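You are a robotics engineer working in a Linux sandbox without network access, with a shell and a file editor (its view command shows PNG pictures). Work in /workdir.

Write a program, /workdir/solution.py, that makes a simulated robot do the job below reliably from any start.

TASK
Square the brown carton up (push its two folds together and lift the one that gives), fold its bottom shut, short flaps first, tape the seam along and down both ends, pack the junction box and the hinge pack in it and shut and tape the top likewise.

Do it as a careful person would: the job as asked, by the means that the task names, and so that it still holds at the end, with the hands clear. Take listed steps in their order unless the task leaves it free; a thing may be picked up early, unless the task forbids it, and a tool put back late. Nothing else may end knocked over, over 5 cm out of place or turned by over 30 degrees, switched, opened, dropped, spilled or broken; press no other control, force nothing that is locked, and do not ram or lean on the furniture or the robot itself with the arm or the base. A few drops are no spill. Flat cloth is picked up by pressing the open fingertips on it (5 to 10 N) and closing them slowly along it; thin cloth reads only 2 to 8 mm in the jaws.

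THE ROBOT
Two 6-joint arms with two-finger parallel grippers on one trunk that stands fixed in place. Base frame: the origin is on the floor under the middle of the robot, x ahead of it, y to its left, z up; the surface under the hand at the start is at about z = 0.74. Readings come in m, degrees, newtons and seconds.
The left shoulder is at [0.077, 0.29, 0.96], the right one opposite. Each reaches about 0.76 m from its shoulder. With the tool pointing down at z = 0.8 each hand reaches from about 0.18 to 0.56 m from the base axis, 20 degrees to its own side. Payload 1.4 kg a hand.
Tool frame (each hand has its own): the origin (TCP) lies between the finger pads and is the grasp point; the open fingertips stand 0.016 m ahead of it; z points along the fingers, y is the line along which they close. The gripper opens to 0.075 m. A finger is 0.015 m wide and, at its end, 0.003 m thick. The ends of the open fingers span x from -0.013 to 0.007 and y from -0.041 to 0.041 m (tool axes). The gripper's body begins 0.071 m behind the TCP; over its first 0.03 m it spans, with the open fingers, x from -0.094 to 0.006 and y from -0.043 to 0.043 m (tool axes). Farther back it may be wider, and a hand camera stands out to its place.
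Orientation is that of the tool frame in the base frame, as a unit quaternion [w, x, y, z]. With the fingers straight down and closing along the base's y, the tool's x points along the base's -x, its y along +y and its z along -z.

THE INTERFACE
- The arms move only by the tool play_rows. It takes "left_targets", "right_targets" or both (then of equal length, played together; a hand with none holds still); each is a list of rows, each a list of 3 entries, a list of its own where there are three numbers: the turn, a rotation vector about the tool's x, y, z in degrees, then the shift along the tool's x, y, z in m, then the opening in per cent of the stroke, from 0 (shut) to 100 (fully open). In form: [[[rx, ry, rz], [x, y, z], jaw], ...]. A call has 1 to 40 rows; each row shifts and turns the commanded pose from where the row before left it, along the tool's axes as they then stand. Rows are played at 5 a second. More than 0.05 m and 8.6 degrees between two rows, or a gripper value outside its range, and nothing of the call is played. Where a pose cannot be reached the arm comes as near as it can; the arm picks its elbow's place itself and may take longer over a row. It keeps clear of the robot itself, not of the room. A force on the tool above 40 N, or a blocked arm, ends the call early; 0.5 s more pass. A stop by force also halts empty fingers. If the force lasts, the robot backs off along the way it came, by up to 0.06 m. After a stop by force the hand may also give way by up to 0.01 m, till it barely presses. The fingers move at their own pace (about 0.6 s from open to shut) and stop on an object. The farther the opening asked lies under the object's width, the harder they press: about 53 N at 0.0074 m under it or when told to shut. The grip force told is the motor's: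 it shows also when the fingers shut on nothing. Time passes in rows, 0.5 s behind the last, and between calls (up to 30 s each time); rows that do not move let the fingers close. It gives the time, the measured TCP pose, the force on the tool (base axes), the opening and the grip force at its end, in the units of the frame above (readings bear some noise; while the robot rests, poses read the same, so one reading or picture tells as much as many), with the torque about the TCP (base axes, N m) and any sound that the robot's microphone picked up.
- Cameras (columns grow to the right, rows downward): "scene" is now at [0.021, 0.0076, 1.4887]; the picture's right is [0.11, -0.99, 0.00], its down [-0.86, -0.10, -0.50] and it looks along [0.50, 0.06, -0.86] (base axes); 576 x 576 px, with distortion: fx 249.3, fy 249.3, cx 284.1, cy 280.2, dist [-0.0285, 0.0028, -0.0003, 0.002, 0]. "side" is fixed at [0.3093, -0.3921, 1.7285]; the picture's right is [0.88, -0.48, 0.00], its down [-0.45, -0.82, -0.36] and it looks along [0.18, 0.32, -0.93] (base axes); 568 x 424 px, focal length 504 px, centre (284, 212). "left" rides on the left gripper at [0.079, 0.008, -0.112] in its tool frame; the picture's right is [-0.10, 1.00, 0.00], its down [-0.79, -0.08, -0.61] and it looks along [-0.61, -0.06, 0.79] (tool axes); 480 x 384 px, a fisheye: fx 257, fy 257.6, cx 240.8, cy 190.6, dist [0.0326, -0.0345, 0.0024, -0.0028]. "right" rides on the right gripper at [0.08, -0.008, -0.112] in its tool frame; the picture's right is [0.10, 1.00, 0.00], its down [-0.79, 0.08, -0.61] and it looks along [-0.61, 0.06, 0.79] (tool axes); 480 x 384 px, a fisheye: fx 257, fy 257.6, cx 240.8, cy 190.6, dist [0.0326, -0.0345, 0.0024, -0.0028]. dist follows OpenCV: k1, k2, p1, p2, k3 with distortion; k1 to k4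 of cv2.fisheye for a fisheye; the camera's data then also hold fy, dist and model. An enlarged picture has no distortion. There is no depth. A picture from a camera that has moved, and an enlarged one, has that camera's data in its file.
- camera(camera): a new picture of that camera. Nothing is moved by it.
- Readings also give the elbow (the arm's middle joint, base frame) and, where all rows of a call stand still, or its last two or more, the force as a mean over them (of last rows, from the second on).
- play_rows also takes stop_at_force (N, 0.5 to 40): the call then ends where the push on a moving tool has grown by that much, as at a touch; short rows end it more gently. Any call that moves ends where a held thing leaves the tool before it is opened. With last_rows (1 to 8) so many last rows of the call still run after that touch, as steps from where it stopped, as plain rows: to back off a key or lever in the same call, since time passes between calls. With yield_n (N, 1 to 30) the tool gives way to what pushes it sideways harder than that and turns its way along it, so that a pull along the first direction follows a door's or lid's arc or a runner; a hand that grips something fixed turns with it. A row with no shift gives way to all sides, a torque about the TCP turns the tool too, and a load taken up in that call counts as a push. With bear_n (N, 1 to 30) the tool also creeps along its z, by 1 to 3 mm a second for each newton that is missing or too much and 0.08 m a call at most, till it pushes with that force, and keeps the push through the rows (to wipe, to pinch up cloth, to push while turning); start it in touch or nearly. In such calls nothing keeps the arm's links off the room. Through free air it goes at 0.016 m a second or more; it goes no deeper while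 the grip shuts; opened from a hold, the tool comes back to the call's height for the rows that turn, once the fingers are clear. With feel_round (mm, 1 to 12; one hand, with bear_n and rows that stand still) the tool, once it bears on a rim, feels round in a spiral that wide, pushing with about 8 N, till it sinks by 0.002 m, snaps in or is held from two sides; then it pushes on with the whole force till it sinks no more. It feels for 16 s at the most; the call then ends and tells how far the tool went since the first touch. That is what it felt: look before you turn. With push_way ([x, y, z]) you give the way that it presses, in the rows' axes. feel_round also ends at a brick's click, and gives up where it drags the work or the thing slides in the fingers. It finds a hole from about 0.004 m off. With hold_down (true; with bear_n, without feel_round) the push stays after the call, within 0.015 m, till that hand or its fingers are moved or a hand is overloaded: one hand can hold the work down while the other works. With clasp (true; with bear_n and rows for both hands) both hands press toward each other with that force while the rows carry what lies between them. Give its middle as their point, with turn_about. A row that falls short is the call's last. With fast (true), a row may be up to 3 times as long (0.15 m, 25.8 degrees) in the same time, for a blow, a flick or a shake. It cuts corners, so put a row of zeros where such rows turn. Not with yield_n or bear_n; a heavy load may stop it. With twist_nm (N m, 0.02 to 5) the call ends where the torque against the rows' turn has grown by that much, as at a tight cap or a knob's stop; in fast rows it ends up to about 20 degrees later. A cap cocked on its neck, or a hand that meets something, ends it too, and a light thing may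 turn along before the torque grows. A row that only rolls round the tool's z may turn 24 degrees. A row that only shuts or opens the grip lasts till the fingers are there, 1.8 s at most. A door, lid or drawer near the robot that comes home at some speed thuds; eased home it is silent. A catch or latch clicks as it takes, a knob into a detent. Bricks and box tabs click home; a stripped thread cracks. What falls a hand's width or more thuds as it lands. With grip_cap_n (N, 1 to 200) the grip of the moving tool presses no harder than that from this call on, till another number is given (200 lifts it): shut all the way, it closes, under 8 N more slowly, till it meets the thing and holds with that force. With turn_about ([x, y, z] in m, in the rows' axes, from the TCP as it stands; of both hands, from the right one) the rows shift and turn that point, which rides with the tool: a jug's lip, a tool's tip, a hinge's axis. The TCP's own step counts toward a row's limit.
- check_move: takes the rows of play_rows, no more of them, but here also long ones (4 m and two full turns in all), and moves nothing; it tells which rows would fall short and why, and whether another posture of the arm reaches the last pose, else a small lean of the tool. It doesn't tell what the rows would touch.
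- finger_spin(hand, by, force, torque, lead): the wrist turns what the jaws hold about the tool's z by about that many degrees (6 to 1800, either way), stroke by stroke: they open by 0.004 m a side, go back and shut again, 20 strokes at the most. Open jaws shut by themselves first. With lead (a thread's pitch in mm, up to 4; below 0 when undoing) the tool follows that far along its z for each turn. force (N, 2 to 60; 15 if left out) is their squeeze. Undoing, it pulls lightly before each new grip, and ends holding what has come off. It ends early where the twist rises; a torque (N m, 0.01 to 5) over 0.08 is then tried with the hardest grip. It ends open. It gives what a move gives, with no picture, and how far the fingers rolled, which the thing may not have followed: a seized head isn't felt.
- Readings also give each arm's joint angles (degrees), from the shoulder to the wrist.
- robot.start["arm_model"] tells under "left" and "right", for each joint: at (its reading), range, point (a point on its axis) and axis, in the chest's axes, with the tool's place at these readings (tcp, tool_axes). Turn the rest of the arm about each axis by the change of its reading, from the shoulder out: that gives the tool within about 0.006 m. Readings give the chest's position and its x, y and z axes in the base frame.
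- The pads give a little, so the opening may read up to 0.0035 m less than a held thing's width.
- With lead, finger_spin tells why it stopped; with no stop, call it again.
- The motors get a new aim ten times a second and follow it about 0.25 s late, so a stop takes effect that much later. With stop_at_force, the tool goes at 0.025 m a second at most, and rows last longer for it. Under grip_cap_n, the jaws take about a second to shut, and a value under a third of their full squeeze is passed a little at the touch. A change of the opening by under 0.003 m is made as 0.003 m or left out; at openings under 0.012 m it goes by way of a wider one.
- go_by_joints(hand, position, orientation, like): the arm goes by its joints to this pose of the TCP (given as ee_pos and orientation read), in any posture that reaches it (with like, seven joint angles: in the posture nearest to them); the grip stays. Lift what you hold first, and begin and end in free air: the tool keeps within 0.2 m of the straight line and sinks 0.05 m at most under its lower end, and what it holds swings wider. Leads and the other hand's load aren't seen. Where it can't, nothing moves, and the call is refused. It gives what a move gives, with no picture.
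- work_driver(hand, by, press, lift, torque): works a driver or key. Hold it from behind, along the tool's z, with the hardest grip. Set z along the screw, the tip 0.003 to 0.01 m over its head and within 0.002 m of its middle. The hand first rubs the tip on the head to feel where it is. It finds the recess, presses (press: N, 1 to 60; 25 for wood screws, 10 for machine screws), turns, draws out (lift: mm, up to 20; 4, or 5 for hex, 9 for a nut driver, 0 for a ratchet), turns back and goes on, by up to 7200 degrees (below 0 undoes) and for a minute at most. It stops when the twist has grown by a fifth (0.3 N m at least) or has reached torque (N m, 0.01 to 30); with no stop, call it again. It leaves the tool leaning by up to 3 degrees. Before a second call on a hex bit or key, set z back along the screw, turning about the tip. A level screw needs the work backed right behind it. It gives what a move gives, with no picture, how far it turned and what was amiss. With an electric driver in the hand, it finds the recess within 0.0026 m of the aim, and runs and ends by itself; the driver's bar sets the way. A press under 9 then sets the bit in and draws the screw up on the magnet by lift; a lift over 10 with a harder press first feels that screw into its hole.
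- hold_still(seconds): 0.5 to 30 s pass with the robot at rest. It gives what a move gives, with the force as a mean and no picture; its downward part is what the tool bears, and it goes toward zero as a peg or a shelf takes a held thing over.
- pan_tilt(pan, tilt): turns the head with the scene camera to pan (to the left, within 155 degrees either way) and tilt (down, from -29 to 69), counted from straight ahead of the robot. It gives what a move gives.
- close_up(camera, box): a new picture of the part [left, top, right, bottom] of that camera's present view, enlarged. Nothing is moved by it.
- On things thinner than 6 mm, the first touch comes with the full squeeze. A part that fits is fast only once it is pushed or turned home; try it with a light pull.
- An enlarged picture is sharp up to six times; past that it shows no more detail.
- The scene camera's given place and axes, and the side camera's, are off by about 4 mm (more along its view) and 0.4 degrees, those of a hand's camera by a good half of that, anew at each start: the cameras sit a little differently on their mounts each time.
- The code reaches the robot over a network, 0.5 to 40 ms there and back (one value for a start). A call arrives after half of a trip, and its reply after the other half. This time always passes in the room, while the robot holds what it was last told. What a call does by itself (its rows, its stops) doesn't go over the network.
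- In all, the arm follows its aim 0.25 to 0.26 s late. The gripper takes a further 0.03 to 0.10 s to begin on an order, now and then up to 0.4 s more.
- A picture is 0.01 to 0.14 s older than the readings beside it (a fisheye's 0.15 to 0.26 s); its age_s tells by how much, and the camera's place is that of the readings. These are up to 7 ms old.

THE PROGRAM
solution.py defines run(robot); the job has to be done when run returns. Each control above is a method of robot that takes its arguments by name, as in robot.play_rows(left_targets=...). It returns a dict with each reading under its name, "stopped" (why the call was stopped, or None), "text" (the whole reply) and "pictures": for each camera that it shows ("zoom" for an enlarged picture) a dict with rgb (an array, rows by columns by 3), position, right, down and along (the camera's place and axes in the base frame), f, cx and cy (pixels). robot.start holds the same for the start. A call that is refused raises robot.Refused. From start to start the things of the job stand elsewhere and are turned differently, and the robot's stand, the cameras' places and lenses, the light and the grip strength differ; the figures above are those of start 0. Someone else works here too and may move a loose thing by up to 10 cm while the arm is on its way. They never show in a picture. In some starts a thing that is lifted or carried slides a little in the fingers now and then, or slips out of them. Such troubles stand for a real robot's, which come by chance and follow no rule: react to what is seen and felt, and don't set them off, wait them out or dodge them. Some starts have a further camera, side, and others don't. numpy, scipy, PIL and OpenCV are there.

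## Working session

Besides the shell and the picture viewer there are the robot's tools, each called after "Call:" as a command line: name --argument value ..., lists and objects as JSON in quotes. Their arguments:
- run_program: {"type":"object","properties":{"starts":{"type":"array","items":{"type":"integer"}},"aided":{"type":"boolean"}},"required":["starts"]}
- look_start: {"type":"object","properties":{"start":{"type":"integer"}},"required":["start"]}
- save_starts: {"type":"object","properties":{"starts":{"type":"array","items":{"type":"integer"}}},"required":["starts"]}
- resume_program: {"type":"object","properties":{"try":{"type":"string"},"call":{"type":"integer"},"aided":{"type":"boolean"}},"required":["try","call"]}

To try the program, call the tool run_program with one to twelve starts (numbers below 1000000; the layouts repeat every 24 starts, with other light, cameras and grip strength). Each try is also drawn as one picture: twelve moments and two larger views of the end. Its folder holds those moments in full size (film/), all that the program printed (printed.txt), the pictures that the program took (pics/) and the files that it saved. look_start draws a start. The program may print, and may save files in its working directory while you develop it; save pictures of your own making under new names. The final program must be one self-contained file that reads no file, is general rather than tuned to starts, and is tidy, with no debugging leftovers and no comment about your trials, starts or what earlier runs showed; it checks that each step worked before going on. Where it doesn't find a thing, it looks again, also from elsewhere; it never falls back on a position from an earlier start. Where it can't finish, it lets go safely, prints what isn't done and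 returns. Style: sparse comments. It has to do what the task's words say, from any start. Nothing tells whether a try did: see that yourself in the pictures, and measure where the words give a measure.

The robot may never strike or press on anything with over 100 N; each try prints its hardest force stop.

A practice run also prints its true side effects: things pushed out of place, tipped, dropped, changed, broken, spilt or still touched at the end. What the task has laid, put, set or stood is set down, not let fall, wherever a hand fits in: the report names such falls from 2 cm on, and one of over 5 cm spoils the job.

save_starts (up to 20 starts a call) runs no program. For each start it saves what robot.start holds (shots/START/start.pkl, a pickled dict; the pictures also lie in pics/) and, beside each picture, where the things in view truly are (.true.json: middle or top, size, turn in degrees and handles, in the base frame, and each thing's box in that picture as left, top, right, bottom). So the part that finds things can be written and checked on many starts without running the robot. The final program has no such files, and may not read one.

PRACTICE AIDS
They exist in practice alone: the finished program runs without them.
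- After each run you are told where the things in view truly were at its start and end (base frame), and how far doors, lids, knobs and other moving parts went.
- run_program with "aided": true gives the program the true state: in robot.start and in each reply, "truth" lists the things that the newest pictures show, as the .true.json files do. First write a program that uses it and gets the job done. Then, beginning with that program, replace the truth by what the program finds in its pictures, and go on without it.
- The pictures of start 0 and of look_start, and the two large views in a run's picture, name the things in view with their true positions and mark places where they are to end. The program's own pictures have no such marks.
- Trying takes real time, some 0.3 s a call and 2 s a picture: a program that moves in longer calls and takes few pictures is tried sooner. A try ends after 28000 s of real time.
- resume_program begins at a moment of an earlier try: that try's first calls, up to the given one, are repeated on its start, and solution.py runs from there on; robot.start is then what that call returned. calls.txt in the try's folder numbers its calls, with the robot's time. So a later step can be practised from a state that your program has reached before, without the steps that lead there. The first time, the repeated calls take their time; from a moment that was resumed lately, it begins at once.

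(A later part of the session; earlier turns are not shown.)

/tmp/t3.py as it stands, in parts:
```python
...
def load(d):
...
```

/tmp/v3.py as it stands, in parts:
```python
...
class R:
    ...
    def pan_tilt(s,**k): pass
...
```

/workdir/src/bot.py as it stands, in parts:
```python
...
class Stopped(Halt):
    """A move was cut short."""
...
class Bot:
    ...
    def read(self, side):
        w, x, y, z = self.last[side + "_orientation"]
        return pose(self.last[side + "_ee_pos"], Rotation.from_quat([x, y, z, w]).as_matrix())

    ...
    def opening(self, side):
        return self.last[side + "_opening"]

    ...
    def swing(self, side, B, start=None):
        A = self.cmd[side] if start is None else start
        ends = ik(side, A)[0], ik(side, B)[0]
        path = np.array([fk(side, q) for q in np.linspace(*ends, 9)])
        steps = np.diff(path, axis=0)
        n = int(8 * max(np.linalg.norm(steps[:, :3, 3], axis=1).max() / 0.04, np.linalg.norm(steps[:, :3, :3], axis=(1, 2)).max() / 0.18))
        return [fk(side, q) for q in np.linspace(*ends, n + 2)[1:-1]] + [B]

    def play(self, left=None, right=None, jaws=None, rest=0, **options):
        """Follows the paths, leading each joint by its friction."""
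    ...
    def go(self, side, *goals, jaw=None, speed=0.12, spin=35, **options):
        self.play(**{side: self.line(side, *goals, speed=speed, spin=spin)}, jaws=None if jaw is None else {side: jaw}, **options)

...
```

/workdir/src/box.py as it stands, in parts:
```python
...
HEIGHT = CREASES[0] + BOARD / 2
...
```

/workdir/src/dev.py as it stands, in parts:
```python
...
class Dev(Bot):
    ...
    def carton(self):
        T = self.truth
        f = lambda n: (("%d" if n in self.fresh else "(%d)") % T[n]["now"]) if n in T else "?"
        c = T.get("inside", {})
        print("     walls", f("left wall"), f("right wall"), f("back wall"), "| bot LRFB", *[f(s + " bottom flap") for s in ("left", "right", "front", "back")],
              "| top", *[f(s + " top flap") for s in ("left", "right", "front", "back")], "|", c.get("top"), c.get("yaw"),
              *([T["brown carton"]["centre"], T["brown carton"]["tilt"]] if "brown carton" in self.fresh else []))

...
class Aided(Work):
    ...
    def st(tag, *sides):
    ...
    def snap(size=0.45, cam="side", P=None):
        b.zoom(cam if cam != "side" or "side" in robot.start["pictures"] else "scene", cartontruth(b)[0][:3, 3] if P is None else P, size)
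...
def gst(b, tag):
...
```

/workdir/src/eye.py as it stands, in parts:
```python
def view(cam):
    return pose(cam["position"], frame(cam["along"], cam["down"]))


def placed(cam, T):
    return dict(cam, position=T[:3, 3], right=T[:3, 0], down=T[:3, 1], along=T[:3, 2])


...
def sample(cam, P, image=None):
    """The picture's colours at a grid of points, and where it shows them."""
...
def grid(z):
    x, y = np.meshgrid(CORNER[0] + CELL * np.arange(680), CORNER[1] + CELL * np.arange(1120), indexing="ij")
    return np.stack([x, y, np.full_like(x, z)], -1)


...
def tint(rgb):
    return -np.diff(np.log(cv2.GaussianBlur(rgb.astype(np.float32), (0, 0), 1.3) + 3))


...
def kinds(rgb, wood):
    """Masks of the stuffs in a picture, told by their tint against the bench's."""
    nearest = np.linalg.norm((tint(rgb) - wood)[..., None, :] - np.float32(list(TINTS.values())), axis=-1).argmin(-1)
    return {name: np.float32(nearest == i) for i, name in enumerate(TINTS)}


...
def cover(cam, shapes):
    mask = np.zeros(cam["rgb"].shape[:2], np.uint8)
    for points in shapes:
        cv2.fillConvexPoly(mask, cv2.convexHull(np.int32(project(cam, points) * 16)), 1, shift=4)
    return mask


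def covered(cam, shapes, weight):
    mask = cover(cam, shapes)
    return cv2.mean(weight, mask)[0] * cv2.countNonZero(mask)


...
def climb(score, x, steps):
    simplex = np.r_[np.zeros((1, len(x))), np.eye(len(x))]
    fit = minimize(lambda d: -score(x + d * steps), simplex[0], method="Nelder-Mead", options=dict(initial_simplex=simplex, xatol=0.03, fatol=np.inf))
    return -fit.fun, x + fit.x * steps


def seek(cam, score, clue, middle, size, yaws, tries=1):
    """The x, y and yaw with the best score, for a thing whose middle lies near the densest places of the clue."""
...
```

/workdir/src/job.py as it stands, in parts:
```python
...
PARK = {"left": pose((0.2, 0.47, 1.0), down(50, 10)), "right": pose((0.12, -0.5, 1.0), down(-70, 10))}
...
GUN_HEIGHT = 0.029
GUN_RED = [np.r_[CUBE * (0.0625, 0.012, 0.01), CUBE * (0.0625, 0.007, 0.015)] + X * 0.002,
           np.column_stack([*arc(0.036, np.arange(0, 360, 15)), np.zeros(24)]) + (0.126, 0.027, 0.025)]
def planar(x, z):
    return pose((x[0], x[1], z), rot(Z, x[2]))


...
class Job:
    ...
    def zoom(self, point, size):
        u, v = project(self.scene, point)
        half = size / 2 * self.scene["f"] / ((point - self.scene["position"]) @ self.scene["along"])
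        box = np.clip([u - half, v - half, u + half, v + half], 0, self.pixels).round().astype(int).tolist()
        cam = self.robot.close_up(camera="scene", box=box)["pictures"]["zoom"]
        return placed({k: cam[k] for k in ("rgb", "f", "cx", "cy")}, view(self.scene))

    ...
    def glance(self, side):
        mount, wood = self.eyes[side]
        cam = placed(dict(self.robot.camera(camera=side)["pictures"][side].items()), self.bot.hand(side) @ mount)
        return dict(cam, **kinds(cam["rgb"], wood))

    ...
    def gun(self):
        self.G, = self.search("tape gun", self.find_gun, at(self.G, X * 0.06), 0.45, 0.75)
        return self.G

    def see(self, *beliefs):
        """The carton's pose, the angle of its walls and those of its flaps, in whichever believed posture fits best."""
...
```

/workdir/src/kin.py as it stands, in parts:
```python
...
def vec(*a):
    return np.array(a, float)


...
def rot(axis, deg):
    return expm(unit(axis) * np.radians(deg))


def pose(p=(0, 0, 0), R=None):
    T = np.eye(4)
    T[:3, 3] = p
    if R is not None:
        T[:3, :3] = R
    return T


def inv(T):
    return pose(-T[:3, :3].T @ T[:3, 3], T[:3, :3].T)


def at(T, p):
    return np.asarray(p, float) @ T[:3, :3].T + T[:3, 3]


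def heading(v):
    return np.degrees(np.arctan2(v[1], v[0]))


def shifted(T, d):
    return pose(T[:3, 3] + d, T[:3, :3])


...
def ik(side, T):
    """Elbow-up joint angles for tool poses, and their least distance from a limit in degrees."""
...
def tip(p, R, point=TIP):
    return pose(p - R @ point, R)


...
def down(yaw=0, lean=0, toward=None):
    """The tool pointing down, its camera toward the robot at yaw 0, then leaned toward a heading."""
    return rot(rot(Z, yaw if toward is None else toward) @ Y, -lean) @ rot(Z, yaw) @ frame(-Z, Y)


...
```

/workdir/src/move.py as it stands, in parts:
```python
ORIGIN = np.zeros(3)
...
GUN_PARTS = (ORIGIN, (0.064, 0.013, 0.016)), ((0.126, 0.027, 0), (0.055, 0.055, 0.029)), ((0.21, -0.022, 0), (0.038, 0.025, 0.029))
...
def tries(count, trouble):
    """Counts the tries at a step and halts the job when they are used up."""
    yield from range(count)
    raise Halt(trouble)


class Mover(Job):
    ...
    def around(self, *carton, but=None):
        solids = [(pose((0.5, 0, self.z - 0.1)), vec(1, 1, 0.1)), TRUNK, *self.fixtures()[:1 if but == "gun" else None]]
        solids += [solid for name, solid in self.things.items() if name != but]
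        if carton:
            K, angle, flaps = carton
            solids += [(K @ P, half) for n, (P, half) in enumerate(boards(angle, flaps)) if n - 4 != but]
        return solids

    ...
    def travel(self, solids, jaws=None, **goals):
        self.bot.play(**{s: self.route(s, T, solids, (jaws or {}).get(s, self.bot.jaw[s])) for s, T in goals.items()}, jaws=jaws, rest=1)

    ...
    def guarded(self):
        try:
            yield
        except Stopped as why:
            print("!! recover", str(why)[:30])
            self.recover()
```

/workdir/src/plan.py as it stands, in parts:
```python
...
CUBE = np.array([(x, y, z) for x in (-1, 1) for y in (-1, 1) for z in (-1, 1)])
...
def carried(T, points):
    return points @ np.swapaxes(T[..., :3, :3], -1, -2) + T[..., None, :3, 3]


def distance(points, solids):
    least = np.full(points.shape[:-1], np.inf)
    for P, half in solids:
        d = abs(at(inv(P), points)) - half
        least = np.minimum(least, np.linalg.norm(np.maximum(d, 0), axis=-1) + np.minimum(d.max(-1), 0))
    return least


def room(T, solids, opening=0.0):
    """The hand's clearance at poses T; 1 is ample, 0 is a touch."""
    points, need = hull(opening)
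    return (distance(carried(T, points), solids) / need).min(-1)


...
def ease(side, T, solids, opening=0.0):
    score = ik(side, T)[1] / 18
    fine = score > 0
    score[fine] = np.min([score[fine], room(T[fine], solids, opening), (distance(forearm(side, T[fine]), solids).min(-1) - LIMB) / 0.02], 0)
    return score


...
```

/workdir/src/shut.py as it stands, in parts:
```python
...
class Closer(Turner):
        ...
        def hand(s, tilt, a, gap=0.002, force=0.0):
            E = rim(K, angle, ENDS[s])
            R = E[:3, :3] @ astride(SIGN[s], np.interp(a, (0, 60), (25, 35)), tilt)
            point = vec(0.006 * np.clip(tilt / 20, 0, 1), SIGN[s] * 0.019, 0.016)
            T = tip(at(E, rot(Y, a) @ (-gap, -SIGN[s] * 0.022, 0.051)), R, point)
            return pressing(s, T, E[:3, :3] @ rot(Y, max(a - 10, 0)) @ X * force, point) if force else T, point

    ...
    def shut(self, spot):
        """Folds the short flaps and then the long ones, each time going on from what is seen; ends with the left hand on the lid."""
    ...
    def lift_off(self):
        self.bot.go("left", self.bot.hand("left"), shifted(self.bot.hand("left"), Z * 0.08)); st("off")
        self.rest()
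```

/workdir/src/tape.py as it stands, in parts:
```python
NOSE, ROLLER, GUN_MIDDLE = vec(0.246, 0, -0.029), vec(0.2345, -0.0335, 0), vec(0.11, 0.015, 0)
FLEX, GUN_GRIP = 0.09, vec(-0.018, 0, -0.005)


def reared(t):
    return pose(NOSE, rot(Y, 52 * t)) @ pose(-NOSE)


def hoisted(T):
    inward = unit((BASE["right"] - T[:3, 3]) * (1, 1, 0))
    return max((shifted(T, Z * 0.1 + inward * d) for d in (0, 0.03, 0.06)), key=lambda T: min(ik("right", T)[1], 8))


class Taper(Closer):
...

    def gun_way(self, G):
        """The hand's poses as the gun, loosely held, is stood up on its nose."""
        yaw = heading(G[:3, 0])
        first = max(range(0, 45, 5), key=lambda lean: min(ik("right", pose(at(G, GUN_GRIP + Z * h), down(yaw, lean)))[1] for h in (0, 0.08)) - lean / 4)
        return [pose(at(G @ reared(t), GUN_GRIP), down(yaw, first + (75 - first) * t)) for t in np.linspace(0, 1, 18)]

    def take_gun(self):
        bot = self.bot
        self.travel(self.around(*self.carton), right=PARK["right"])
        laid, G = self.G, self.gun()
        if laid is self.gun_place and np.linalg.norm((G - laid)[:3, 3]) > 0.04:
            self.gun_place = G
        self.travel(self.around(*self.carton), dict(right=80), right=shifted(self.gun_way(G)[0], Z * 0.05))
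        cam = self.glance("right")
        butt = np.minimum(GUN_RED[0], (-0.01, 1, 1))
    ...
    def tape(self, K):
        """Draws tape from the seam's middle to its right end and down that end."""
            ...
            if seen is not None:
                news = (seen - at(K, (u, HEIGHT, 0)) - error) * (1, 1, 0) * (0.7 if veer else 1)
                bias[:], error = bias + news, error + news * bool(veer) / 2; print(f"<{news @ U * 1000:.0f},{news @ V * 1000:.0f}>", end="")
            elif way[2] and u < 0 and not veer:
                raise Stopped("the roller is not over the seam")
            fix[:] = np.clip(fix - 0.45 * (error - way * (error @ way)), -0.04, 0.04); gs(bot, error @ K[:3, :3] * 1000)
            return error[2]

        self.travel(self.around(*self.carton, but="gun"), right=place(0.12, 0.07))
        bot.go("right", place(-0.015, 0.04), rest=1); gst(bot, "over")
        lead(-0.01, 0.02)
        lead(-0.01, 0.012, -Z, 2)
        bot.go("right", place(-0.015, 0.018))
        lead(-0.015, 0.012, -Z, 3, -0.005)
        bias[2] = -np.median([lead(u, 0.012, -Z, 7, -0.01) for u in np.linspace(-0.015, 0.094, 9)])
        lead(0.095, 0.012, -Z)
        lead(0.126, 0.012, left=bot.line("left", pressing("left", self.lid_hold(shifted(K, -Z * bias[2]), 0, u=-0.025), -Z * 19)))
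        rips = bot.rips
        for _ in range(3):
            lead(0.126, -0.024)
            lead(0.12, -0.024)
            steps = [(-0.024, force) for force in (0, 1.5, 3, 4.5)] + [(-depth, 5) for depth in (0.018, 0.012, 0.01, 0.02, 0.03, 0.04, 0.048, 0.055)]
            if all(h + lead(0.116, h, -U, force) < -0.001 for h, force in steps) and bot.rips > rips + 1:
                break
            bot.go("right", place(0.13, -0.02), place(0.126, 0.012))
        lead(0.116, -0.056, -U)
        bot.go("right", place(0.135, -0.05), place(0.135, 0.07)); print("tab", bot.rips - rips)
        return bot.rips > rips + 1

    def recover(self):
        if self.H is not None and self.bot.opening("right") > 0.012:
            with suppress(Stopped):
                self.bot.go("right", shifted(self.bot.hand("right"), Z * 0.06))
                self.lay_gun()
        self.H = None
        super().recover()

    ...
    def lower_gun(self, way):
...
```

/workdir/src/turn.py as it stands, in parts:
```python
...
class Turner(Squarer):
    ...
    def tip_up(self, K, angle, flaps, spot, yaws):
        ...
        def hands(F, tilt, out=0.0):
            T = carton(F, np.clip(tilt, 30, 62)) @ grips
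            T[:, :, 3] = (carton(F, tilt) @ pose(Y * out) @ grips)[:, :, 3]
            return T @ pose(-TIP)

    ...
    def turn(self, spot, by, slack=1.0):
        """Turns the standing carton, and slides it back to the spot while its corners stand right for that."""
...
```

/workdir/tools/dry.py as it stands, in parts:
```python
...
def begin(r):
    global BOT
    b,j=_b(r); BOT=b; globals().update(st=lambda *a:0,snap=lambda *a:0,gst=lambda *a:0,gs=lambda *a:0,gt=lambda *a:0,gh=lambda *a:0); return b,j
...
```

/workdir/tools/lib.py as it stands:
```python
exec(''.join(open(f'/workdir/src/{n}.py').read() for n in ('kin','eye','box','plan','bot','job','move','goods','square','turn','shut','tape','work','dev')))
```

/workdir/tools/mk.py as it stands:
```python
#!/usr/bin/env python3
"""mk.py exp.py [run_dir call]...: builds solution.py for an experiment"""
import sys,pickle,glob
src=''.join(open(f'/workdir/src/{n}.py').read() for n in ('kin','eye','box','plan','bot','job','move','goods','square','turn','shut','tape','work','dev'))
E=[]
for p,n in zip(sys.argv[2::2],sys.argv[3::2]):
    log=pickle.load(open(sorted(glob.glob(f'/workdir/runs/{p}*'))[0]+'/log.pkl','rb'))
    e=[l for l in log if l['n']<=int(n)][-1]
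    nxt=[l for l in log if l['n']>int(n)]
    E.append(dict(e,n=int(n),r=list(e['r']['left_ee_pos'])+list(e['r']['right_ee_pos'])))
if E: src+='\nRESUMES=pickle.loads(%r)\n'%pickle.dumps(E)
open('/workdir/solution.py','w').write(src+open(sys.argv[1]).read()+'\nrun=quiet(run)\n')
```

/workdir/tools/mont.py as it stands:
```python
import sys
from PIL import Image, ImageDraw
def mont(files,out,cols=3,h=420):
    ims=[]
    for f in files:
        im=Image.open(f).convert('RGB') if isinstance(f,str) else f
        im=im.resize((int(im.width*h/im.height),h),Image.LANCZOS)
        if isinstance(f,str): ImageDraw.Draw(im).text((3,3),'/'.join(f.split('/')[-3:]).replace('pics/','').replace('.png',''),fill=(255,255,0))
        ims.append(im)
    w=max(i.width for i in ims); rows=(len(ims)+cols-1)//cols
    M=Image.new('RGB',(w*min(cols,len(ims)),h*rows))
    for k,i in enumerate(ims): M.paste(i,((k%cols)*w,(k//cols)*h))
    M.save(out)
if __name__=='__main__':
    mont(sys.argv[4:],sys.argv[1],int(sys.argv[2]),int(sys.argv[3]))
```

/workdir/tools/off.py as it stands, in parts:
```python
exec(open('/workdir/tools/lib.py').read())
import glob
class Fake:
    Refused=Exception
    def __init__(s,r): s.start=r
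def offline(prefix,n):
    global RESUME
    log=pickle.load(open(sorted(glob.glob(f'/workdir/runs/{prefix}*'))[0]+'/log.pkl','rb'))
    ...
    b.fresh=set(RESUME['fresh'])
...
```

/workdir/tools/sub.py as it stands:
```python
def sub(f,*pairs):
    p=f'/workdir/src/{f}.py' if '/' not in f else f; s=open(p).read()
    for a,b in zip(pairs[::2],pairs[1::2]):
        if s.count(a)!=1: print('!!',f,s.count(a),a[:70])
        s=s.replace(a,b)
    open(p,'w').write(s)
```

```bash
cd /workdir && cat > /tmp/a.py <<'E'
exec(open('/workdir/tools/off.py').read())
b,j=offline('115_start8',999)
f='/workdir/runs/115_start8/pics/286_zoom'
c=json.load(open(f+'.json')); print(c.keys())
cam=placed(dict(rgb=cv2.imread(f+'.png')[...,::-1].copy(),f=c['f'],cx=c['cx'],cy=c['cy']),view(j.scene))
G=pose((0.482,-0.16,0.766+0.033),rot(Z,-2))
x,y=np.meshgrid(np.arange(-0.1,0.3,0.0005),np.arange(0.1,-0.1,-0.0005))
im=sample(cam,at(G,np.dstack([x,y,0*x])))[0].copy()
k=kinds(im,j.wood); col=dict(wood=(90,60,30),card=(200,170,100),tape=(255,140,0),red=(255,0,0),grey=(150,150,150),blue=(0,0,255))
m=sum(k[n][...,None]*np.array(col[n]) for n in col).astype(np.uint8)
for i in range(0,800,40): im[::4,i]=255
for i in range(0,400,40): im[i,::4]=255
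cv2.imwrite('/workdir/v/a.png',np.vstack([im,m])[...,::-1])
E
python3 /tmp/a.py
```

```text
dict_keys(['position', 'right', 'down', 'along', 'f', 'cx', 'cy', 'age_s'])
```

View /workdir/v/a.png

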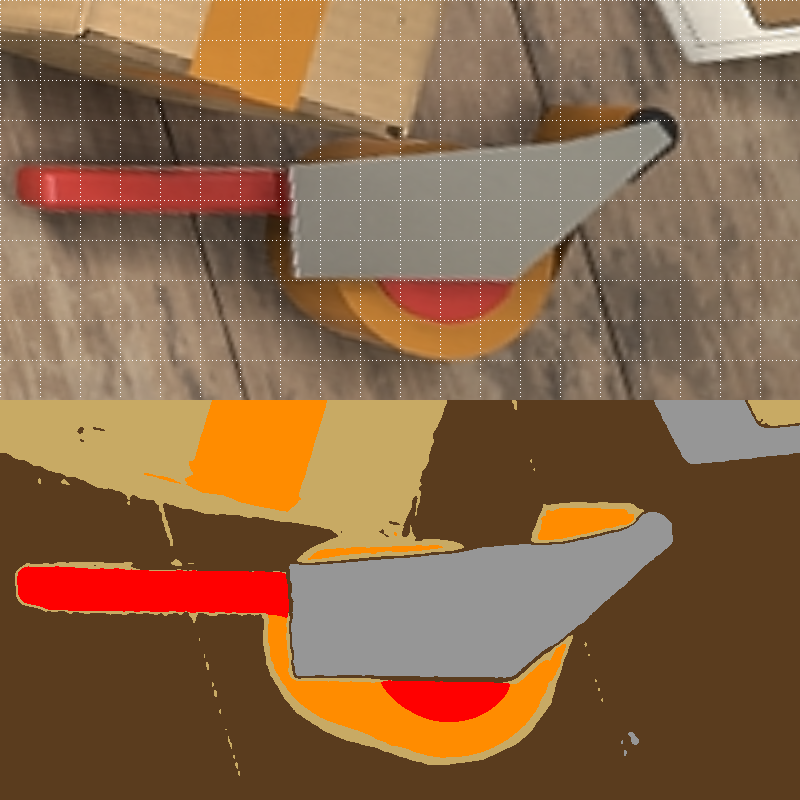

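```bash
cd /workdir && python3 tools/put.py src/job.py <<'E'
    def find_gun(self, cam):
        """The gun, lying on either side, by its red handle and hub."""
        weight, found = cam["red"] - cam["wood"] - cam["tape"] - cam["card"], []
        for up, z, middle in ((1, self.z + GUN_HEIGHT, 0.07), (-1, self.z + GUN_HEIGHT - 0.006, 0.01)):
            score = lambda x: covered(cam, [at(planar(x, z), s * (1, up, 1)) for s in GUN_RED], weight)
            value, x = seek(cam, score, cam["red"], vec(middle, 0.012 * up, z + 0.016), 0.2, range(-180, 180, 15))
            found.append((value / max(cam["red"].sum(), 500), planar(x, z) @ np.diag((1, up, up, 1))))
        return max(found, key=lambda one: one[0])
E
python3 - <<'E'
exec(open('/workdir/tools/sub.py').read())
sub('/workdir/src/tape.py','''FLEX, GUN_GRIP = 0.09, vec(-0.018, 0, -0.005)
''','''FLEX, GUN_GRIP = 0.09, vec(-0.018, 0, -0.005)
GUN_HULL = np.array([p + corner * half for p, half in GUN_PARTS for corner in CUBE])
''','''def hoisted(T):''','''def gun_way(G):
    """The hand's poses as the gun, loosely held, is reared on its nose, and where the gun then is in the hand."""
    yaw = heading(G[:3, 0])
    level = pose(G[:3, 3], rot(Z, yaw))
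    gun = lambda t: level @ reared(t) @ inv(level) @ G
    if G[2, 2] < 0:
        way = [pose(at(gun(t / 2), GUN_GRIP), down(yaw + 180, 27, yaw)) for t in np.linspace(0, 1, 18)]
        return way, inv(way[-1]) @ gun(0.5)
    first = max(range(0, 45, 5), key=lambda lean: min(ik("right", pose(at(G, GUN_GRIP + Z * h), down(yaw, lean)))[1] for h in (0, 0.08)) - lean / 4)
    way = [pose(at(gun(t), GUN_GRIP), down(yaw, first + (75 - first) * t)) for t in np.linspace(0, 1, 18)]
    return way, inv(way[-1]) @ gun(1)


def hoisted(T):''')
E
python3 tools/put.py src/tape.py <<'E'
    def take_gun(self):
        bot = self.bot
        self.travel(self.around(*self.carton), right=PARK["right"])
        G = self.gun()
        self.travel(self.around(*self.carton), dict(right=80), right=shifted(gun_way(G)[0][0], Z * 0.05))
        cam = self.glance("right")
        butt = np.minimum(GUN_RED[0], (-0.01, 1, 1))
        _, x = climb(lambda x: covered(cam, [at(G, butt + (*x, 0))], 2 * cam["red"] - 1) + 1e4 * -x[0], np.zeros(2), 0.008)
        self.astray = G[:3, :2] @ x; print("astray", (x * 1000).round())
        if cv2.mean(cam["red"], cover(cam, [at(G, butt) + self.astray]))[0] < 0.6 or np.linalg.norm(x) > 0.03:
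            raise Stopped("the gun has been moved")
        way, H = gun_way(shifted(G, self.astray)); print("gun", ik("right", np.array(way))[1].min().round())
        self.grip_handle(way[0], 15)
        bot.load["right"] = 2.2, ORIGIN
        for part, cap in ((way[:3], 15), (way[3:11], 5.5), (way[11:], 13)):
            bot.play(right=part, grip_cap_n=cap)
        cam = self.glance("right")
        share = cv2.mean(cam["red"], cover(cam, [at(bot.hand("right") @ H, CUBE * (0.012, 0.005, 0.01) + X * 0.035)]))[0]; print("swung", round(share, 2))
        if share < 0.5:
            self.lower_gun(way)
            raise Stopped("the gun has not swung round")
        bot.grip("right", 0, grip_cap_n=200)
        self.H, bot.load["right"], bot.cargo["right"] = H, (3.3, at(H, GUN_MIDDLE)), at(H, GUN_HULL)
        bot.go("right", shifted(way[-1], Z * 0.03), hoisted(way[-1])); gst(bot, "lifted")

    def grip_handle(self, T, force):
        self.bot.go("right", T, speed=0.05)
        self.bot.grip("right", 0, grip_cap_n=force); st("handle", "right")
        if not 0.015 < self.bot.opening("right") < 0.032:
            raise Stopped("the handle is not in the hand")

    def lay_gun(self):
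        way, _ = gun_way(shifted(self.gun_place, self.astray))
        self.travel(self.around(*self.carton, but="gun"), right=hoisted(way[-1]))
        self.bot.go("right", shifted(way[-1], Z * 0.03))
        self.bot.go("right", way[-1], speed=0.03, rest=1); gst(self.bot, "nose")
        self.lower_gun(way)
        self.G = self.gun_place

    def shift_gun(self, G):
        """Carries the gun, flat as it lies, toward its place or, if it lies on its back, to where it can be turned over."""
        bot, solids = self.bot, self.around(*self.carton, but="gun")
        spots = grid(G[2, 3])[120:440:24, 40:560:32].reshape(-1, 3)
        places = np.array([pose(p, rot(Z, turn) @ G[:3, :3]) for p in spots for turn in range(0, 360, 20)])
        if G[2, 2] > 0:
            places[0] = self.gun_place
            worth = -np.linalg.norm(places - self.gun_place, axis=(1, 2))
        else:
            worth = np.min([ease("right", places @ inv(G) @ T, solids[1:], 0.06) for T in gun_way(G)[0][::17]], 0).clip(max=0.7)
        points = carried(places, GUN_HULL)
        x, y, _ = np.moveaxis(at(inv(self.bench), points), -1, 0)
        worth += 20 * np.min([x - 0.02, y + 1.1, distance(points, solids[1:]) - 0.03, 0 * x], (0, 2)) - np.linalg.norm(places - G, axis=(1, 2)) / 10
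        grips = inv(G) @ [pose(at(G, X * along) - Z * 0.003, down(heading(G[:3, 0]) + flip, lean)) for along in (0.025, 0) for flip in (0, 180) for lean in range(-30, 61, 10)]
        head = [(pose(p), vec(*half)) for p, half in GUN_PARTS[1:]]
        serve = lambda P: np.min([room(grips, head, 0.06), *(ease("right", shifted(P, Z * h) @ grips, solids[1:], 0.06) for h in (0, 0.05))], 0)
        best = np.argsort(-worth)[:40]
        score = 3 * np.minimum([serve(places[n]) for n in best], serve(G).clip(max=0.5)) + worth[best, None] + grips[:, 0, 3]
        n, grip = np.unravel_index(score.argmax(), score.shape)
        start, end, H = G @ grips[grip], places[best[n]] @ grips[grip], inv(grips[grip]); print("shift", score.max().round(2), worth[best[n]].round(2), grip, places[best[n]][:2, 3], heading(places[best[n]][:3, 0]).round())
        self.travel(self.around(*self.carton), dict(right=80), right=shifted(start, Z * 0.05))
        self.grip_handle(start, 200)
        bot.load["right"], bot.cargo["right"] = (3.3, at(H, GUN_MIDDLE)), at(H, GUN_HULL)
        bot.go("right", shifted(start, Z * 0.025), speed=0.05); gst(bot, "up")
        self.travel(solids, right=shifted(end, Z * 0.025)); gst(bot, "there")
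        self.lower_gun([end, shifted(end, Z * 0.012)])

    def restore_gun(self):
        """Brings a gun that has slipped back to its place, right side up."""
        for _ in range(6):
            self.travel(self.around(*self.carton), right=PARK["right"])
            G = self.gun(); print("restore", G[:2, 3], heading(G[:3, 0]).round(), G[2, 2])
            if abs(at(G - self.gun_place, [ORIGIN, NOSE])).max() < 0.04:
                return
            with self.guarded():
                if G[2, 2] < 0 and ease("right", np.array(gun_way(G)[0]), self.around(*self.carton, but="gun")[1:], 0.06).min() > 0.2:
                    self.take_gun()
                    self.lay_gun()
                else:
                    self.shift_gun(G)

    def taped(self, start, end):
        """The share of this stretch of the seam that is redder than the card beside it."""
        K = self.carton[0]
        cam = self.zoom(K[:3, 3], 0.36)
        strips = np.array([[(u, HEIGHT, v) for u in np.linspace(start, end, 40)] for v in (-0.008, 0.008, -0.048, 0.048)])
        red = sample(cam, at(K, strips), tint(cam["rgb"]))[0][..., 0]
        share = np.mean(red[:2] > np.median(red[2:]) + 0.05); print("taped", round(share, 2))
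        return share

    def tape_half(self, spot):
        done = False
        for _ in tries(5, "the tape does not take"):
            self.shut(spot)
            with self.guarded():
                self.take_gun()
                done |= self.tape(self.carton[0])
                self.lay_gun()
                self.lift_off()
            self.see()
            if self.G is not self.gun_place:
                self.restore_gun()
                self.see()
            if self.taped(0.005, 0.09) > 0.85 and done:
                return
E
python3 - <<'E'
import re
s=open('/workdir/src/tape.py').read()
a=s.index('    def gun_way(self, G):'); b=s.index('    def take_gun(self):')
open('/workdir/src/tape.py','w').write(s[:a]+s[b:])
E
cat > exp/e63.py <<'E'
def run(robot):
    b,j=begin(robot)
    def tr():
        g=b.truth["red tape gun"]; print("   TRUE",g["handles"][0],g["yaw"],g["tilt"])
    try:
        b.grip("right",60); tr(); j.H=None
        j.recover(); j.see()
        j.restore_gun(); tr()
        K=j.carton[0]
        R = rot(Z, heading(-K[:3,0]) - 5) @ rot(Y, 35) @ rot(X, 90)
        for u,h in ((0.0,0.03),(0.135,-0.04),(0.135,0.07)):
            j.take_gun()
            place = lambda u, h: tip(at(K, (u, HEIGHT + h, 0)), R, ROLLER) @ inv(j.H)
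            j.travel(j.around(*j.carton, but="gun"), right=place(0.135, 0.07))
            b.go("right",place(u,h)); b.grip("right",60); tr(); j.H=None
            j.recover(); K=j.see()[0]
            j.restore_gun(); tr()
    except Halt as e: print('HALT',e); tr(); j.recover()
    snap(0.9,"scene",vec(0.6,-0.25,0.85))
    robot.pan_tilt(pan=120,tilt=0)
E
python3 tools/mk.py exp/e63.py 113_start8 241; cat > /tmp/a.py <<'E'
exec(open('/workdir/tools/off.py').read())
import time
for pre,n in (('113_start8',241),('113_start16',273),('113_start6',300),('113_start18',230),('113_start1',230),('113_start0',250)):
  b,j=offline(pre,n); print(pre, j.gun_place[:2,3], heading(j.gun_place[:3,0]).round())
  def stop(*a,**k): raise Stopped
  j.travel=stop
  for G in (j.gun_place@pose((-0.03,0.08,-0.006),rot(X,180)), j.gun_place@pose((0,0,0),rot(Z,100))):
    t=time.time()
    with suppress(Stopped): j.shift_gun(G)
print(time.time()-t)
E
python3 /tmp/a.py
```

```text
113_start8 [ 0.4947 -0.3361] 28.0Traceback (most recent call last):
  File "/workdir/tools/put.py", line 3, in <module>
    f=f'/workdir/src/{sys.argv[1]}.py'; s=open(f).read().rstrip()+'\n'; t=sys.stdin.read()
                                          ~~~~^^^
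FileNotFoundError: [Errno 2] No such file or directory: '/workdir/src/src/job.py.py'
Traceback (most recent call last):
  File "/workdir/tools/put.py", line 3, in <module>
    f=f'/workdir/src/{sys.argv[1]}.py'; s=open(f).read().rstrip()+'\n'; t=sys.stdin.read()
                                          ~~~~^^^
FileNotFoundError: [Errno 2] No such file or directory: '/workdir/src/src/tape.py.py'
Traceback (most recent call last):
  File "/tmp/a.py", line 9, in <module>
    with suppress(Stopped): j.shift_gun(G)
                            ^^^^^^^^^^^
AttributeError: 'Aided' object has no attribute 'shift_gun'
```

```bash
cd /workdir && sed -i "s|f=f'/workdir/src/{sys.argv\[1\]}.py'|f='/workdir/src/'+sys.argv[1].split('/')[-1].replace('.py','')+'.py'|" tools/put.py; ls -t /tmp/bash_jobs.*/ | head -3; d=$(ls -td /tmp/bash_jobs.*/*/ | sed -n 2p); ls $d; grep -rl "def shift_gun" /tmp 2>/dev/null | head
```

```text
64ce84a8154c
exp
pics
runs
shots
solution.py
src
src_bak_102
start0
tools
v
```

```bash
cd /workdir && python3 tools/put.py job <<'E'
    def find_gun(self, cam):
        """The gun, lying on either side, by its red handle and hub."""
        weight, found = cam["red"] - cam["wood"] - cam["tape"] - cam["card"], []
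        for up, z, middle in ((1, self.z + GUN_HEIGHT, 0.07), (-1, self.z + GUN_HEIGHT - 0.006, 0.01)):
            score = lambda x: covered(cam, [at(planar(x, z), s * (1, up, 1)) for s in GUN_RED], weight)
            value, x = seek(cam, score, cam["red"], vec(middle, 0.012 * up, z + 0.016), 0.2, range(-180, 180, 15))
            found.append((value / max(cam["red"].sum(), 500), planar(x, z) @ np.diag((1, up, up, 1))))
        return max(found, key=lambda one: one[0])
E
python3 tools/put.py tape <<'E'
    def take_gun(self):
        bot = self.bot
        self.travel(self.around(*self.carton), right=PARK["right"])
        G = self.gun()
        self.travel(self.around(*self.carton), dict(right=80), right=shifted(gun_way(G)[0][0], Z * 0.05))
        cam = self.glance("right")
        butt = np.minimum(GUN_RED[0], (-0.01, 1, 1))
        _, x = climb(lambda x: covered(cam, [at(G, butt + (*x, 0))], 2 * cam["red"] - 1) + 1e4 * -x[0], np.zeros(2), 0.008)
        self.astray = G[:3, :2] @ x; print("astray", (x * 1000).round())
        if cv2.mean(cam["red"], cover(cam, [at(G, butt) + self.astray]))[0] < 0.6 or np.linalg.norm(x) > 0.03:
            raise Stopped("the gun has been moved")
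        way, H = gun_way(shifted(G, self.astray)); print("gun", ik("right", np.array(way))[1].min().round())
        self.grip_handle(way[0], 15)
        bot.load["right"] = 2.2, ORIGIN
        for part, cap in ((way[:3], 15), (way[3:11], 5.5), (way[11:], 13)):
            bot.play(right=part, grip_cap_n=cap)
        cam = self.glance("right")
        share = cv2.mean(cam["red"], cover(cam, [at(bot.hand("right") @ H, CUBE * (0.012, 0.005, 0.01) + X * 0.035)]))[0]; print("swung", round(share, 2))
        if share < 0.5:
            self.lower_gun(way)
            raise Stopped("the gun has not swung round")
        bot.grip("right", 0, grip_cap_n=200)
        self.H, bot.load["right"], bot.cargo["right"] = H, (3.3, at(H, GUN_MIDDLE)), at(H, GUN_HULL)
        bot.go("right", shifted(way[-1], Z * 0.03), hoisted(way[-1])); gst(bot, "lifted")

    def grip_handle(self, T, force):
        self.bot.go("right", T, speed=0.05)
        self.bot.grip("right", 0, grip_cap_n=force); st("handle", "right")
        if not 0.015 < self.bot.opening("right") < 0.032:
            raise Stopped("the handle is not in the hand")

    def lay_gun(self):
        way, _ = gun_way(shifted(self.gun_place, self.astray))
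        self.travel(self.around(*self.carton, but="gun"), right=hoisted(way[-1]))
        self.bot.go("right", shifted(way[-1], Z * 0.03))
        self.bot.go("right", way[-1], speed=0.03, rest=1); gst(self.bot, "nose")
        self.lower_gun(way)
        self.G = self.gun_place

    def shift_gun(self, G):
        """Carries the gun, flat as it lies, toward its place or, if it lies on its back, to where it can be turned over."""
        bot, solids = self.bot, self.around(*self.carton, but="gun")
        spots = grid(G[2, 3])[120:440:24, 40:560:32].reshape(-1, 3)
        places = np.array([pose(p, rot(Z, turn) @ G[:3, :3]) for p in spots for turn in range(0, 360, 20)])
        if G[2, 2] > 0:
            places[0] = self.gun_place
            worth = -np.linalg.norm(places - self.gun_place, axis=(1, 2))
        else:
            worth = np.min([ease("right", places @ inv(G) @ T, solids[1:], 0.06) for T in gun_way(G)[0][::17]], 0).clip(max=0.7)
        points = carried(places, GUN_HULL)
        x, y, _ = np.moveaxis(at(inv(self.bench), points), -1, 0)
        worth += 20 * np.min([x - 0.02, y + 1.1, distance(points, solids[1:]) - 0.03, 0 * x], (0, 2)) - np.linalg.norm(places - G, axis=(1, 2)) / 10
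        grips = inv(G) @ [pose(at(G, X * along) - Z * 0.003, down(heading(G[:3, 0]) + flip, lean)) for along in (0.025, 0) for flip in (0, 180) for lean in range(-30, 61, 10)]
        head = [(pose(p), vec(*half)) for p, half in GUN_PARTS[1:]]
        serve = lambda P: np.min([room(grips, head, 0.06), *(ease("right", shifted(P, Z * h) @ grips, solids[1:], 0.06) for h in (0, 0.05))], 0)
        best = np.argsort(-worth)[:40]
        score = 3 * np.minimum([serve(places[n]) for n in best], serve(G).clip(max=0.5)) + worth[best, None] + grips[:, 0, 3]
        n, grip = np.unravel_index(score.argmax(), score.shape)
        start, end, H = G @ grips[grip], places[best[n]] @ grips[grip], inv(grips[grip]); print("shift", score.max().round(2), worth[best[n]].round(2), grip, places[best[n]][:2, 3], heading(places[best[n]][:3, 0]).round())
        self.travel(self.around(*self.carton), dict(right=80), right=shifted(start, Z * 0.05))
        self.grip_handle(start, 200)
        bot.load["right"], bot.cargo["right"] = (3.3, at(H, GUN_MIDDLE)), at(H, GUN_HULL)
        bot.go("right", shifted(start, Z * 0.025), speed=0.05); gst(bot, "up")
        self.travel(solids, right=shifted(end, Z * 0.025)); gst(bot, "there")
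        self.lower_gun([end, shifted(end, Z * 0.012)])

    def restore_gun(self):
        """Brings a gun that has slipped back to its place, right side up."""
        for _ in range(6):
            self.travel(self.around(*self.carton), right=PARK["right"])
            G = self.gun(); print("restore", G[:2, 3], heading(G[:3, 0]).round(), G[2, 2])
            if abs(at(G - self.gun_place, [ORIGIN, NOSE])).max() < 0.04:
                return
            with self.guarded():
                if G[2, 2] < 0 and ease("right", np.array(gun_way(G)[0]), self.around(*self.carton, but="gun")[1:], 0.06).min() > 0.2:
                    self.take_gun()
                    self.lay_gun()
                else:
                    self.shift_gun(G)

    def taped(self, start, end):
        """The share of this stretch of the seam that is redder than the card beside it."""
        K = self.carton[0]
        cam = self.zoom(K[:3, 3], 0.36)
        strips = np.array([[(u, HEIGHT, v) for u in np.linspace(start, end, 40)] for v in (-0.008, 0.008, -0.048, 0.048)])
        red = sample(cam, at(K, strips), tint(cam["rgb"]))[0][..., 0]
        share = np.mean(red[:2] > np.median(red[2:]) + 0.05); print("taped", round(share, 2))
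        return share

    def tape_half(self, spot):
        done = False
        for _ in tries(5, "the tape does not take"):
            self.shut(spot)
            with self.guarded():
                self.take_gun()
                done |= self.tape(self.carton[0])
                self.lay_gun()
                self.lift_off()
            self.see()
            if self.G is not self.gun_place:
                self.restore_gun()
                self.see()
            if self.taped(0.005, 0.09) > 0.85 and done:
                return
E
python3 tools/mk.py exp/e63.py 113_start8 241; python3 /tmp/a.py
```

```text
113_start8 [ 0.4947 -0.3361] 28.0
shift 2.17 0.65 5 [ 0.46 -0.44] 48.0
shift -0.58 -0.36 31 [ 0.49 -0.48] 28.0
113_start16 [ 0.4375 -0.6403] 2.0
shift 2.13 0.6 5 [ 0.43 -0.56] 42.0
shift -1.65 -0.36 13 [ 0.4  -0.72] 2.0
113_start6 [ 0.3717 -0.6215] -13.0
shift 2.13 0.6 5 [ 0.37 -0.56] 27.0
shift -1.37 -0.22 3 [ 0.3717 -0.6215] -13.0
113_start18 [ 0.238  -0.5065] 1.0
shift 2.15 0.65 23 [ 0.37 -0.6 ] 21.0
shift 0.7 -0.35 33 [ 0.25 -0.64] 1.0
113_start1 [ 0.6381 -0.4712] 8.0
shift 2.08 0.56 6 [ 0.58 -0.28] 68.0
shift -4.16 -0.47 3 [ 0.55 -0.24] 8.0
113_start0 [ 0.3941 -0.4548] -24.0
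shift 2.14 0.61 5 [ 0.37 -0.2 ] -44.0
shift 1.31 -0.22 5 [ 0.3941 -0.4548] -24.0
0.4039342403411865
```

Call:
resume_program --try "113_start8" --call 241 --aided true

```text
start 8: the program ran to its end; ended at 535 s after 79 calls; force stops 0; side effects: tape gun on the floor; picture: runs/116_start8/film.png
truly, at the start (base frame, m): brown carton middle [0.415, 0.121, 0.746], turned -33.0 degrees; junction box middle [0.337, 0.323, 0.766], turned -11.0 degrees; brown carton inside top [0.393, 0.088, 0.818], turned -33.0 degrees; hinge pack middle [0.438, 0.363, 0.762], turned -83.0 degrees; brown carton left bottom flap middle [0.347, 0.073, 0.753], turned to 0.0 degrees (shut 90.0, open 0.0); brown carton front bottom flap middle [0.37, 0.053, 0.746], turned to 0.0 degrees (shut 90.0, open 0.0); brown carton left wall middle [0.389, 0.137, 0.753], turned to 2.0 degrees (shut 90.0, open 0.0); brown carton back bottom flap middle [0.486, -0.024, 0.755], turned to 0.0 degrees (shut 90.0, open 0.0); brown carton left top flap middle [0.432, 0.202, 0.753], turned to 0.0 degrees (shut 90.0, open 0.0); brown carton back wall middle [0.531, 0.044, 0.755], turned to 178.0 degrees (shut 90.0, open 0.0); brown carton front top flap middle [0.459, 0.189, 0.746], turned to 0.0 degrees (shut 90.0, open 0.0); brown carton back top flap middle [0.576, 0.111, 0.755], turned to 0.0 degrees (shut 90.0, open 0.0)
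truly, at the end (base frame, m): brown carton middle [0.402, 0.046, 0.861], turned -108.0 degrees; junction box middle [0.466, 0.508, 0.766], turned 28.0 degrees; brown carton inside top [0.47, 0.023, 0.901], turned -108.0 degrees; hinge pack middle [0.522, 0.405, 0.762], turned -168.0 degrees; brown carton left bottom flap middle [0.491, 0.086, 0.902], turned to 90.7 degrees (shut 90.0, open 0.0); brown carton front bottom flap middle [0.436, 0.035, 0.906], turned to 90.5 degrees (shut 90.0, open 0.0); brown carton left wall middle [0.502, 0.119, 0.861], turned to 89.3 degrees (shut 90.0, open 0.0); brown carton back bottom flap middle [0.504, 0.011, 0.906], turned to 90.5 degrees (shut 90.0, open 0.0); brown carton left top flap middle [0.502, 0.12, 0.784], turned to -1.1 degrees (shut 90.0, open 0.0); brown carton right bottom flap middle [0.45, -0.04, 0.902], turned to 91.9 degrees (shut 90.0, open 0.0); brown carton right wall middle [0.439, -0.074, 0.861], turned to 89.3 degrees (shut 90.0, open 0.0); brown carton front top flap middle [0.403, 0.046, 0.78], turned to 0.8 degrees (shut 90.0, open 0.0); brown carton back wall middle [0.538, -0.001, 0.861], turned to 90.7 degrees (shut 90.0, open 0.0); brown carton right top flap middle [0.439, -0.073, 0.784], turned to 1.2 degrees (shut 90.0, open 0.0); brown carton back top flap middle [0.538, 0.0, 0.78], turned to 1.0 degrees (shut 90.0, open 0.0)
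truly, parts that move: brown carton left bottom flap turns from 90 (shut) to 0 (open) degrees: 0 at the start, 0 to 90.7 on the way, 90.7 at the end; brown carton front bottom flap turns from 90 (shut) to 0 (open) degrees: 0 at the start, 0 to 90.5 on the way, 90.5 at the end; brown carton left wall turns from 90 (shut) to 0 (open) degrees: 2 at the start, 2 to 89.3 on the way, 89.3 at the end; brown carton back bottom flap turns from 90 (shut) to 0 (open) degrees: 0 at the start, 0 to 90.5 on the way, 90.5 at the end; brown carton left top flap turns from 90 (shut) to 0 (open) degrees: 0 at the start, -1.1 to 0 on the way, -1.1 at the end; brown carton back wall turns from 90 (shut) to 0 (open) degrees: 178 at the start, 90.7 to 178 on the way, 90.7 at the end; brown carton front top flap turns from 90 (shut) to 0 (open) degrees: 0 at the start, 0 to 0.9 on the way, 0.8 at the end; brown carton back top flap turns from 90 (shut) to 0 (open) degrees: 0 at the start, 0 to 1 on the way, 1 at the end
```

```bash
cd /workdir && cat runs/116_start8/out.txt | cut -c1-150; python3 tools/mont.py v/a.png 3 360 $(ls runs/116_start8/pics/*zoom.png | tail -3)
```

```text
*thud    TRUE [0.474, -0.172, 0.766] 6.0 176
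[248] see [0.46 0.004] -109 err [-6 -2 0] [0 0 0] a 91/91 f [90 90 89 90]/[90 90 90 90]
!! again tape gun 0.7832365405744781
<tape gun 0.76> restore [ 0.4761 -0.1714] 5.0 -1.0
shift 1.53 0.6 29 [ 0.46 -0.44] 45.0
254 handle K466,6,861 ypr-109,0,-90 a89 f90,90,90,90,1,1,0,-1 R161,105,73 F-8,-3,18 o22
255 up K 466 6 -109 roller 38 -122 -267 hat 20 -15 176 F 3 0 -7 
256 there K 466 6 -109 roller 202 -138 -214 hat 46 -3 177 F 0 -1 -4 
258 laid K 466 6 -109 roller 195 -140 -216 hat 52 -7 178 F -3 0 4 
!! again tape gun 0.6601529311809685
restore [ 0.4621 -0.433 ] 43.0 -1.0
astray [2. 5.]
gun 10.0
271 handle R422,106,137 F-2,1,1 o22
swung 1.0
277 lifted K 466 6 -109 roller 190 -39 -243 hat -48 89 156 F 0 1 -6 
280 nose K 466 6 -109 roller 162 -144 -341 hat 114 88 56 F 0 -2 -2 
282 laid K 466 6 -109 roller 171 -139 -348 hat 53 25 1 F -3 0 1 
restore [ 0.5133 -0.3438] 27.0 1.0
   TRUE [0.516, -0.346, 0.774] 27.0 0
astray [ 6. -5.]
gun 52.0
292 handle R320,109,156 F0,0,2 o22
swung 1.0
298 lifted K 466 6 -109 roller 157 -31 -381 hat 117 91 52 F 1 0 -6 
   TRUE [0.402, -0.153, 1.102] 68.0 90
*rip, snap, thud, thud, thud [307] see [0.465 0.021] -108 err [-5 -2 0] [0 0 0] a 90/91 f [90 90 90 90]/[90 92 90 91]
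!! again tape gun 0.0
HALT the tape gun is not to be seen
   TRUE [0.395, -0.136, 1.108] 63.0 90
```

```bash
cd /workdir && python3 - <<'E'
exec(open('/workdir/tools/sub.py').read())
sub('/workdir/src/tape.py',
'bot.go("right", shifted(way[-1], Z * 0.03), hoisted(way[-1]))','bot.go("right", shifted(way[-1], Z * 0.025))',
'''        self.travel(self.around(*self.carton, but="gun"), right=hoisted(way[-1]))
        self.bot.go("right", shifted(way[-1], Z * 0.03))
''','''        self.carry_gun(shifted(way[-1], Z * 0.025))
''',
'''        self.travel(self.around(*self.carton, but="gun"), right=place(0.12, 0.07))
        bot.go("right", place(-0.015, 0.04), rest=1)''','''        low = self.z + 0.04 - K[2, 3] - HEIGHT
        self.carry_gun(place(0.165, low)); gst(bot, "beside")
        bot.go("right", place(0.14, 0.04), place(-0.015, 0.04), rest=1)''',
'place(0.135, -0.05), place(0.135, 0.07))','place(0.135, -0.05), place(0.165, low))',
'self.travel(solids, right=shifted(end, Z * 0.025))','self.carry_gun(shifted(end, Z * 0.025))')
sub('/workdir/src/job.py','at(self.G, X * 0.06), 0.45, 0.75)','at(self.G, X * 0.06), 0.45, 0.62)')
sub('/workdir/src/turn.py','carton(F, tilt) @ pose(Y * out) @ grips','carton(F, tilt) @ pose(shape[4 + i][0][:3, 1] * out) @ grips')
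E
python3 tools/put.py tape <<'E'
-hoisted
    def carry_gun(self, T):
        """Moves the gun low over the bench."""
        (top, half), *others = self.around(*self.carton, but="gun")
        self.travel([(shifted(top, -Z * 0.025), half), *others], right=T)
E
grep -n "hoisted\|def carry_gun" src/*.py; cat > exp/e64.py <<'E'
def run(robot):
    b,j=begin(robot)
    def tr():
        g=b.truth["red tape gun"]; print("   TRUE",g["centre"],g["yaw"],g["tilt"])
    try:
        j.H=None; j.recover(); j.restore_gun()
        K=j.see()[0]
        R = rot(Z, heading(-K[:3,0]) - 5) @ rot(Y, 35) @ rot(X, 90)
        for t in (0,0.35,0.7,1):
            j.take_gun()
            place = lambda u, h: tip(at(K, (u, HEIGHT + h, 0)), R, ROLLER) @ inv(j.H)
            P=b.swing("right",place(0.165,j.z + 0.04 - K[2, 3] - HEIGHT))
            print("low",[int(1000*(at(T,b.cargo["right"])[:,2].min()-j.z)) for T in P])
            b.play(right=P[:1+int(t*len(P))]); tr(); b.grip("right",60); tr(); j.H=None
            j.recover(); K=j.see()[0]
            j.restore_gun()
    except Halt as e: print('HALT',e); tr(); j.recover()
    snap(0.9,"scene",vec(0.6,-0.25,0.85))
    robot.pan_tilt(pan=120,tilt=0)
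E
python3 tools/mk.py exp/e64.py 113_start16 261
```

```text
src/tape.py:209:    def carry_gun(self, T):
```

Call:
resume_program --try "113_start16" --call 261 --aided true

```text
start 16: the program ran to its end; ended at 681 s after 139 calls; force stops 0; side effects: none; picture: runs/117_start16/film.png
truly, at the start (base frame, m): brown carton middle [0.519, -0.291, 0.742], turned -68.0 degrees; junction box middle [0.544, -0.055, 0.762], turned 119.0 degrees; brown carton inside top [0.482, -0.306, 0.814], turned -68.0 degrees; hinge pack middle [0.698, -0.039, 0.758], turned 114.0 degrees; brown carton left bottom flap middle [0.436, -0.292, 0.749], turned to 0.0 degrees (shut 90.0, open 0.0); brown carton front bottom flap middle [0.444, -0.322, 0.742], turned to 0.0 degrees (shut 90.0, open 0.0); brown carton left wall middle [0.508, -0.263, 0.749], turned to 2.0 degrees (shut 90.0, open 0.0); brown carton back bottom flap middle [0.496, -0.451, 0.751], turned to 0.0 degrees (shut 90.0, open 0.0); brown carton left top flap middle [0.58, -0.234, 0.749], turned to 0.0 degrees (shut 90.0, open 0.0); brown carton back wall middle [0.571, -0.421, 0.751], turned to 178.0 degrees (shut 90.0, open 0.0); brown carton front top flap middle [0.595, -0.261, 0.742], turned to 0.0 degrees (shut 90.0, open 0.0)
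truly, at the end (base frame, m): brown carton middle [0.603, -0.053, 0.857], turned 77.0 degrees; junction box middle [0.58, 0.201, 0.762], turned 171.0 degrees; brown carton inside top [0.533, -0.037, 0.897], turned 77.0 degrees; hinge pack middle [0.605, 0.099, 0.758], turned 161.0 degrees; brown carton right bottom flap middle [0.547, 0.03, 0.899], turned to 90.5 degrees (shut 90.0, open 0.0); brown carton left wall middle [0.511, -0.134, 0.857], turned to 88.4 degrees (shut 90.0, open 0.0); brown carton left bottom flap middle [0.52, -0.1, 0.899], turned to 90.0 degrees (shut 90.0, open 0.0); brown carton right wall middle [0.556, 0.064, 0.857], turned to 88.4 degrees (shut 90.0, open 0.0); brown carton back bottom flap middle [0.499, -0.025, 0.903], turned to 90.3 degrees (shut 90.0, open 0.0); brown carton back wall middle [0.464, -0.017, 0.857], turned to 91.6 degrees (shut 90.0, open 0.0); brown carton left top flap middle [0.511, -0.135, 0.78], turned to -1.1 degrees (shut 90.0, open 0.0); brown carton right top flap middle [0.556, 0.064, 0.78], turned to 1.1 degrees (shut 90.0, open 0.0); brown carton front bottom flap middle [0.568, -0.045, 0.903], turned to 90.3 degrees (shut 90.0, open 0.0); brown carton back top flap middle [0.464, -0.017, 0.776], turned to 0.3 degrees (shut 90.0, open 0.0); brown carton front top flap middle [0.602, -0.053, 0.776], turned to 1.0 degrees (shut 90.0, open 0.0)
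truly, parts that move: brown carton left bottom flap turns from 90 (shut) to 0 (open) degrees: 0 at the start, 0 to 103.5 on the way, 90 at the end; brown carton front bottom flap turns from 90 (shut) to 0 (open) degrees: 0 at the start, 0 to 90.4 on the way, 90.3 at the end; brown carton left wall turns from 90 (shut) to 0 (open) degrees: 2 at the start, 2 to 135 on the way, 88.4 at the end; brown carton back bottom flap turns from 90 (shut) to 0 (open) degrees: 0 at the start, -38.2 to 90.4 on the way, 90.3 at the end; brown carton left top flap turns from 90 (shut) to 0 (open) degrees: 0 at the start, -1.5 to 0 on the way, -1.1 at the end; brown carton back wall turns from 90 (shut) to 0 (open) degrees: 178 at the start, 45 to 178 on the way, 91.6 at the end; brown carton front top flap turns from 90 (shut) to 0 (open) degrees: 0 at the start, -0.6 to 5.4 on the way, 1 at the end; brown carton back top flap turns from 90 (shut) to 0 (open) degrees: 0 at the start, -1.5 to 2 on the way, 0.3 at the end
```

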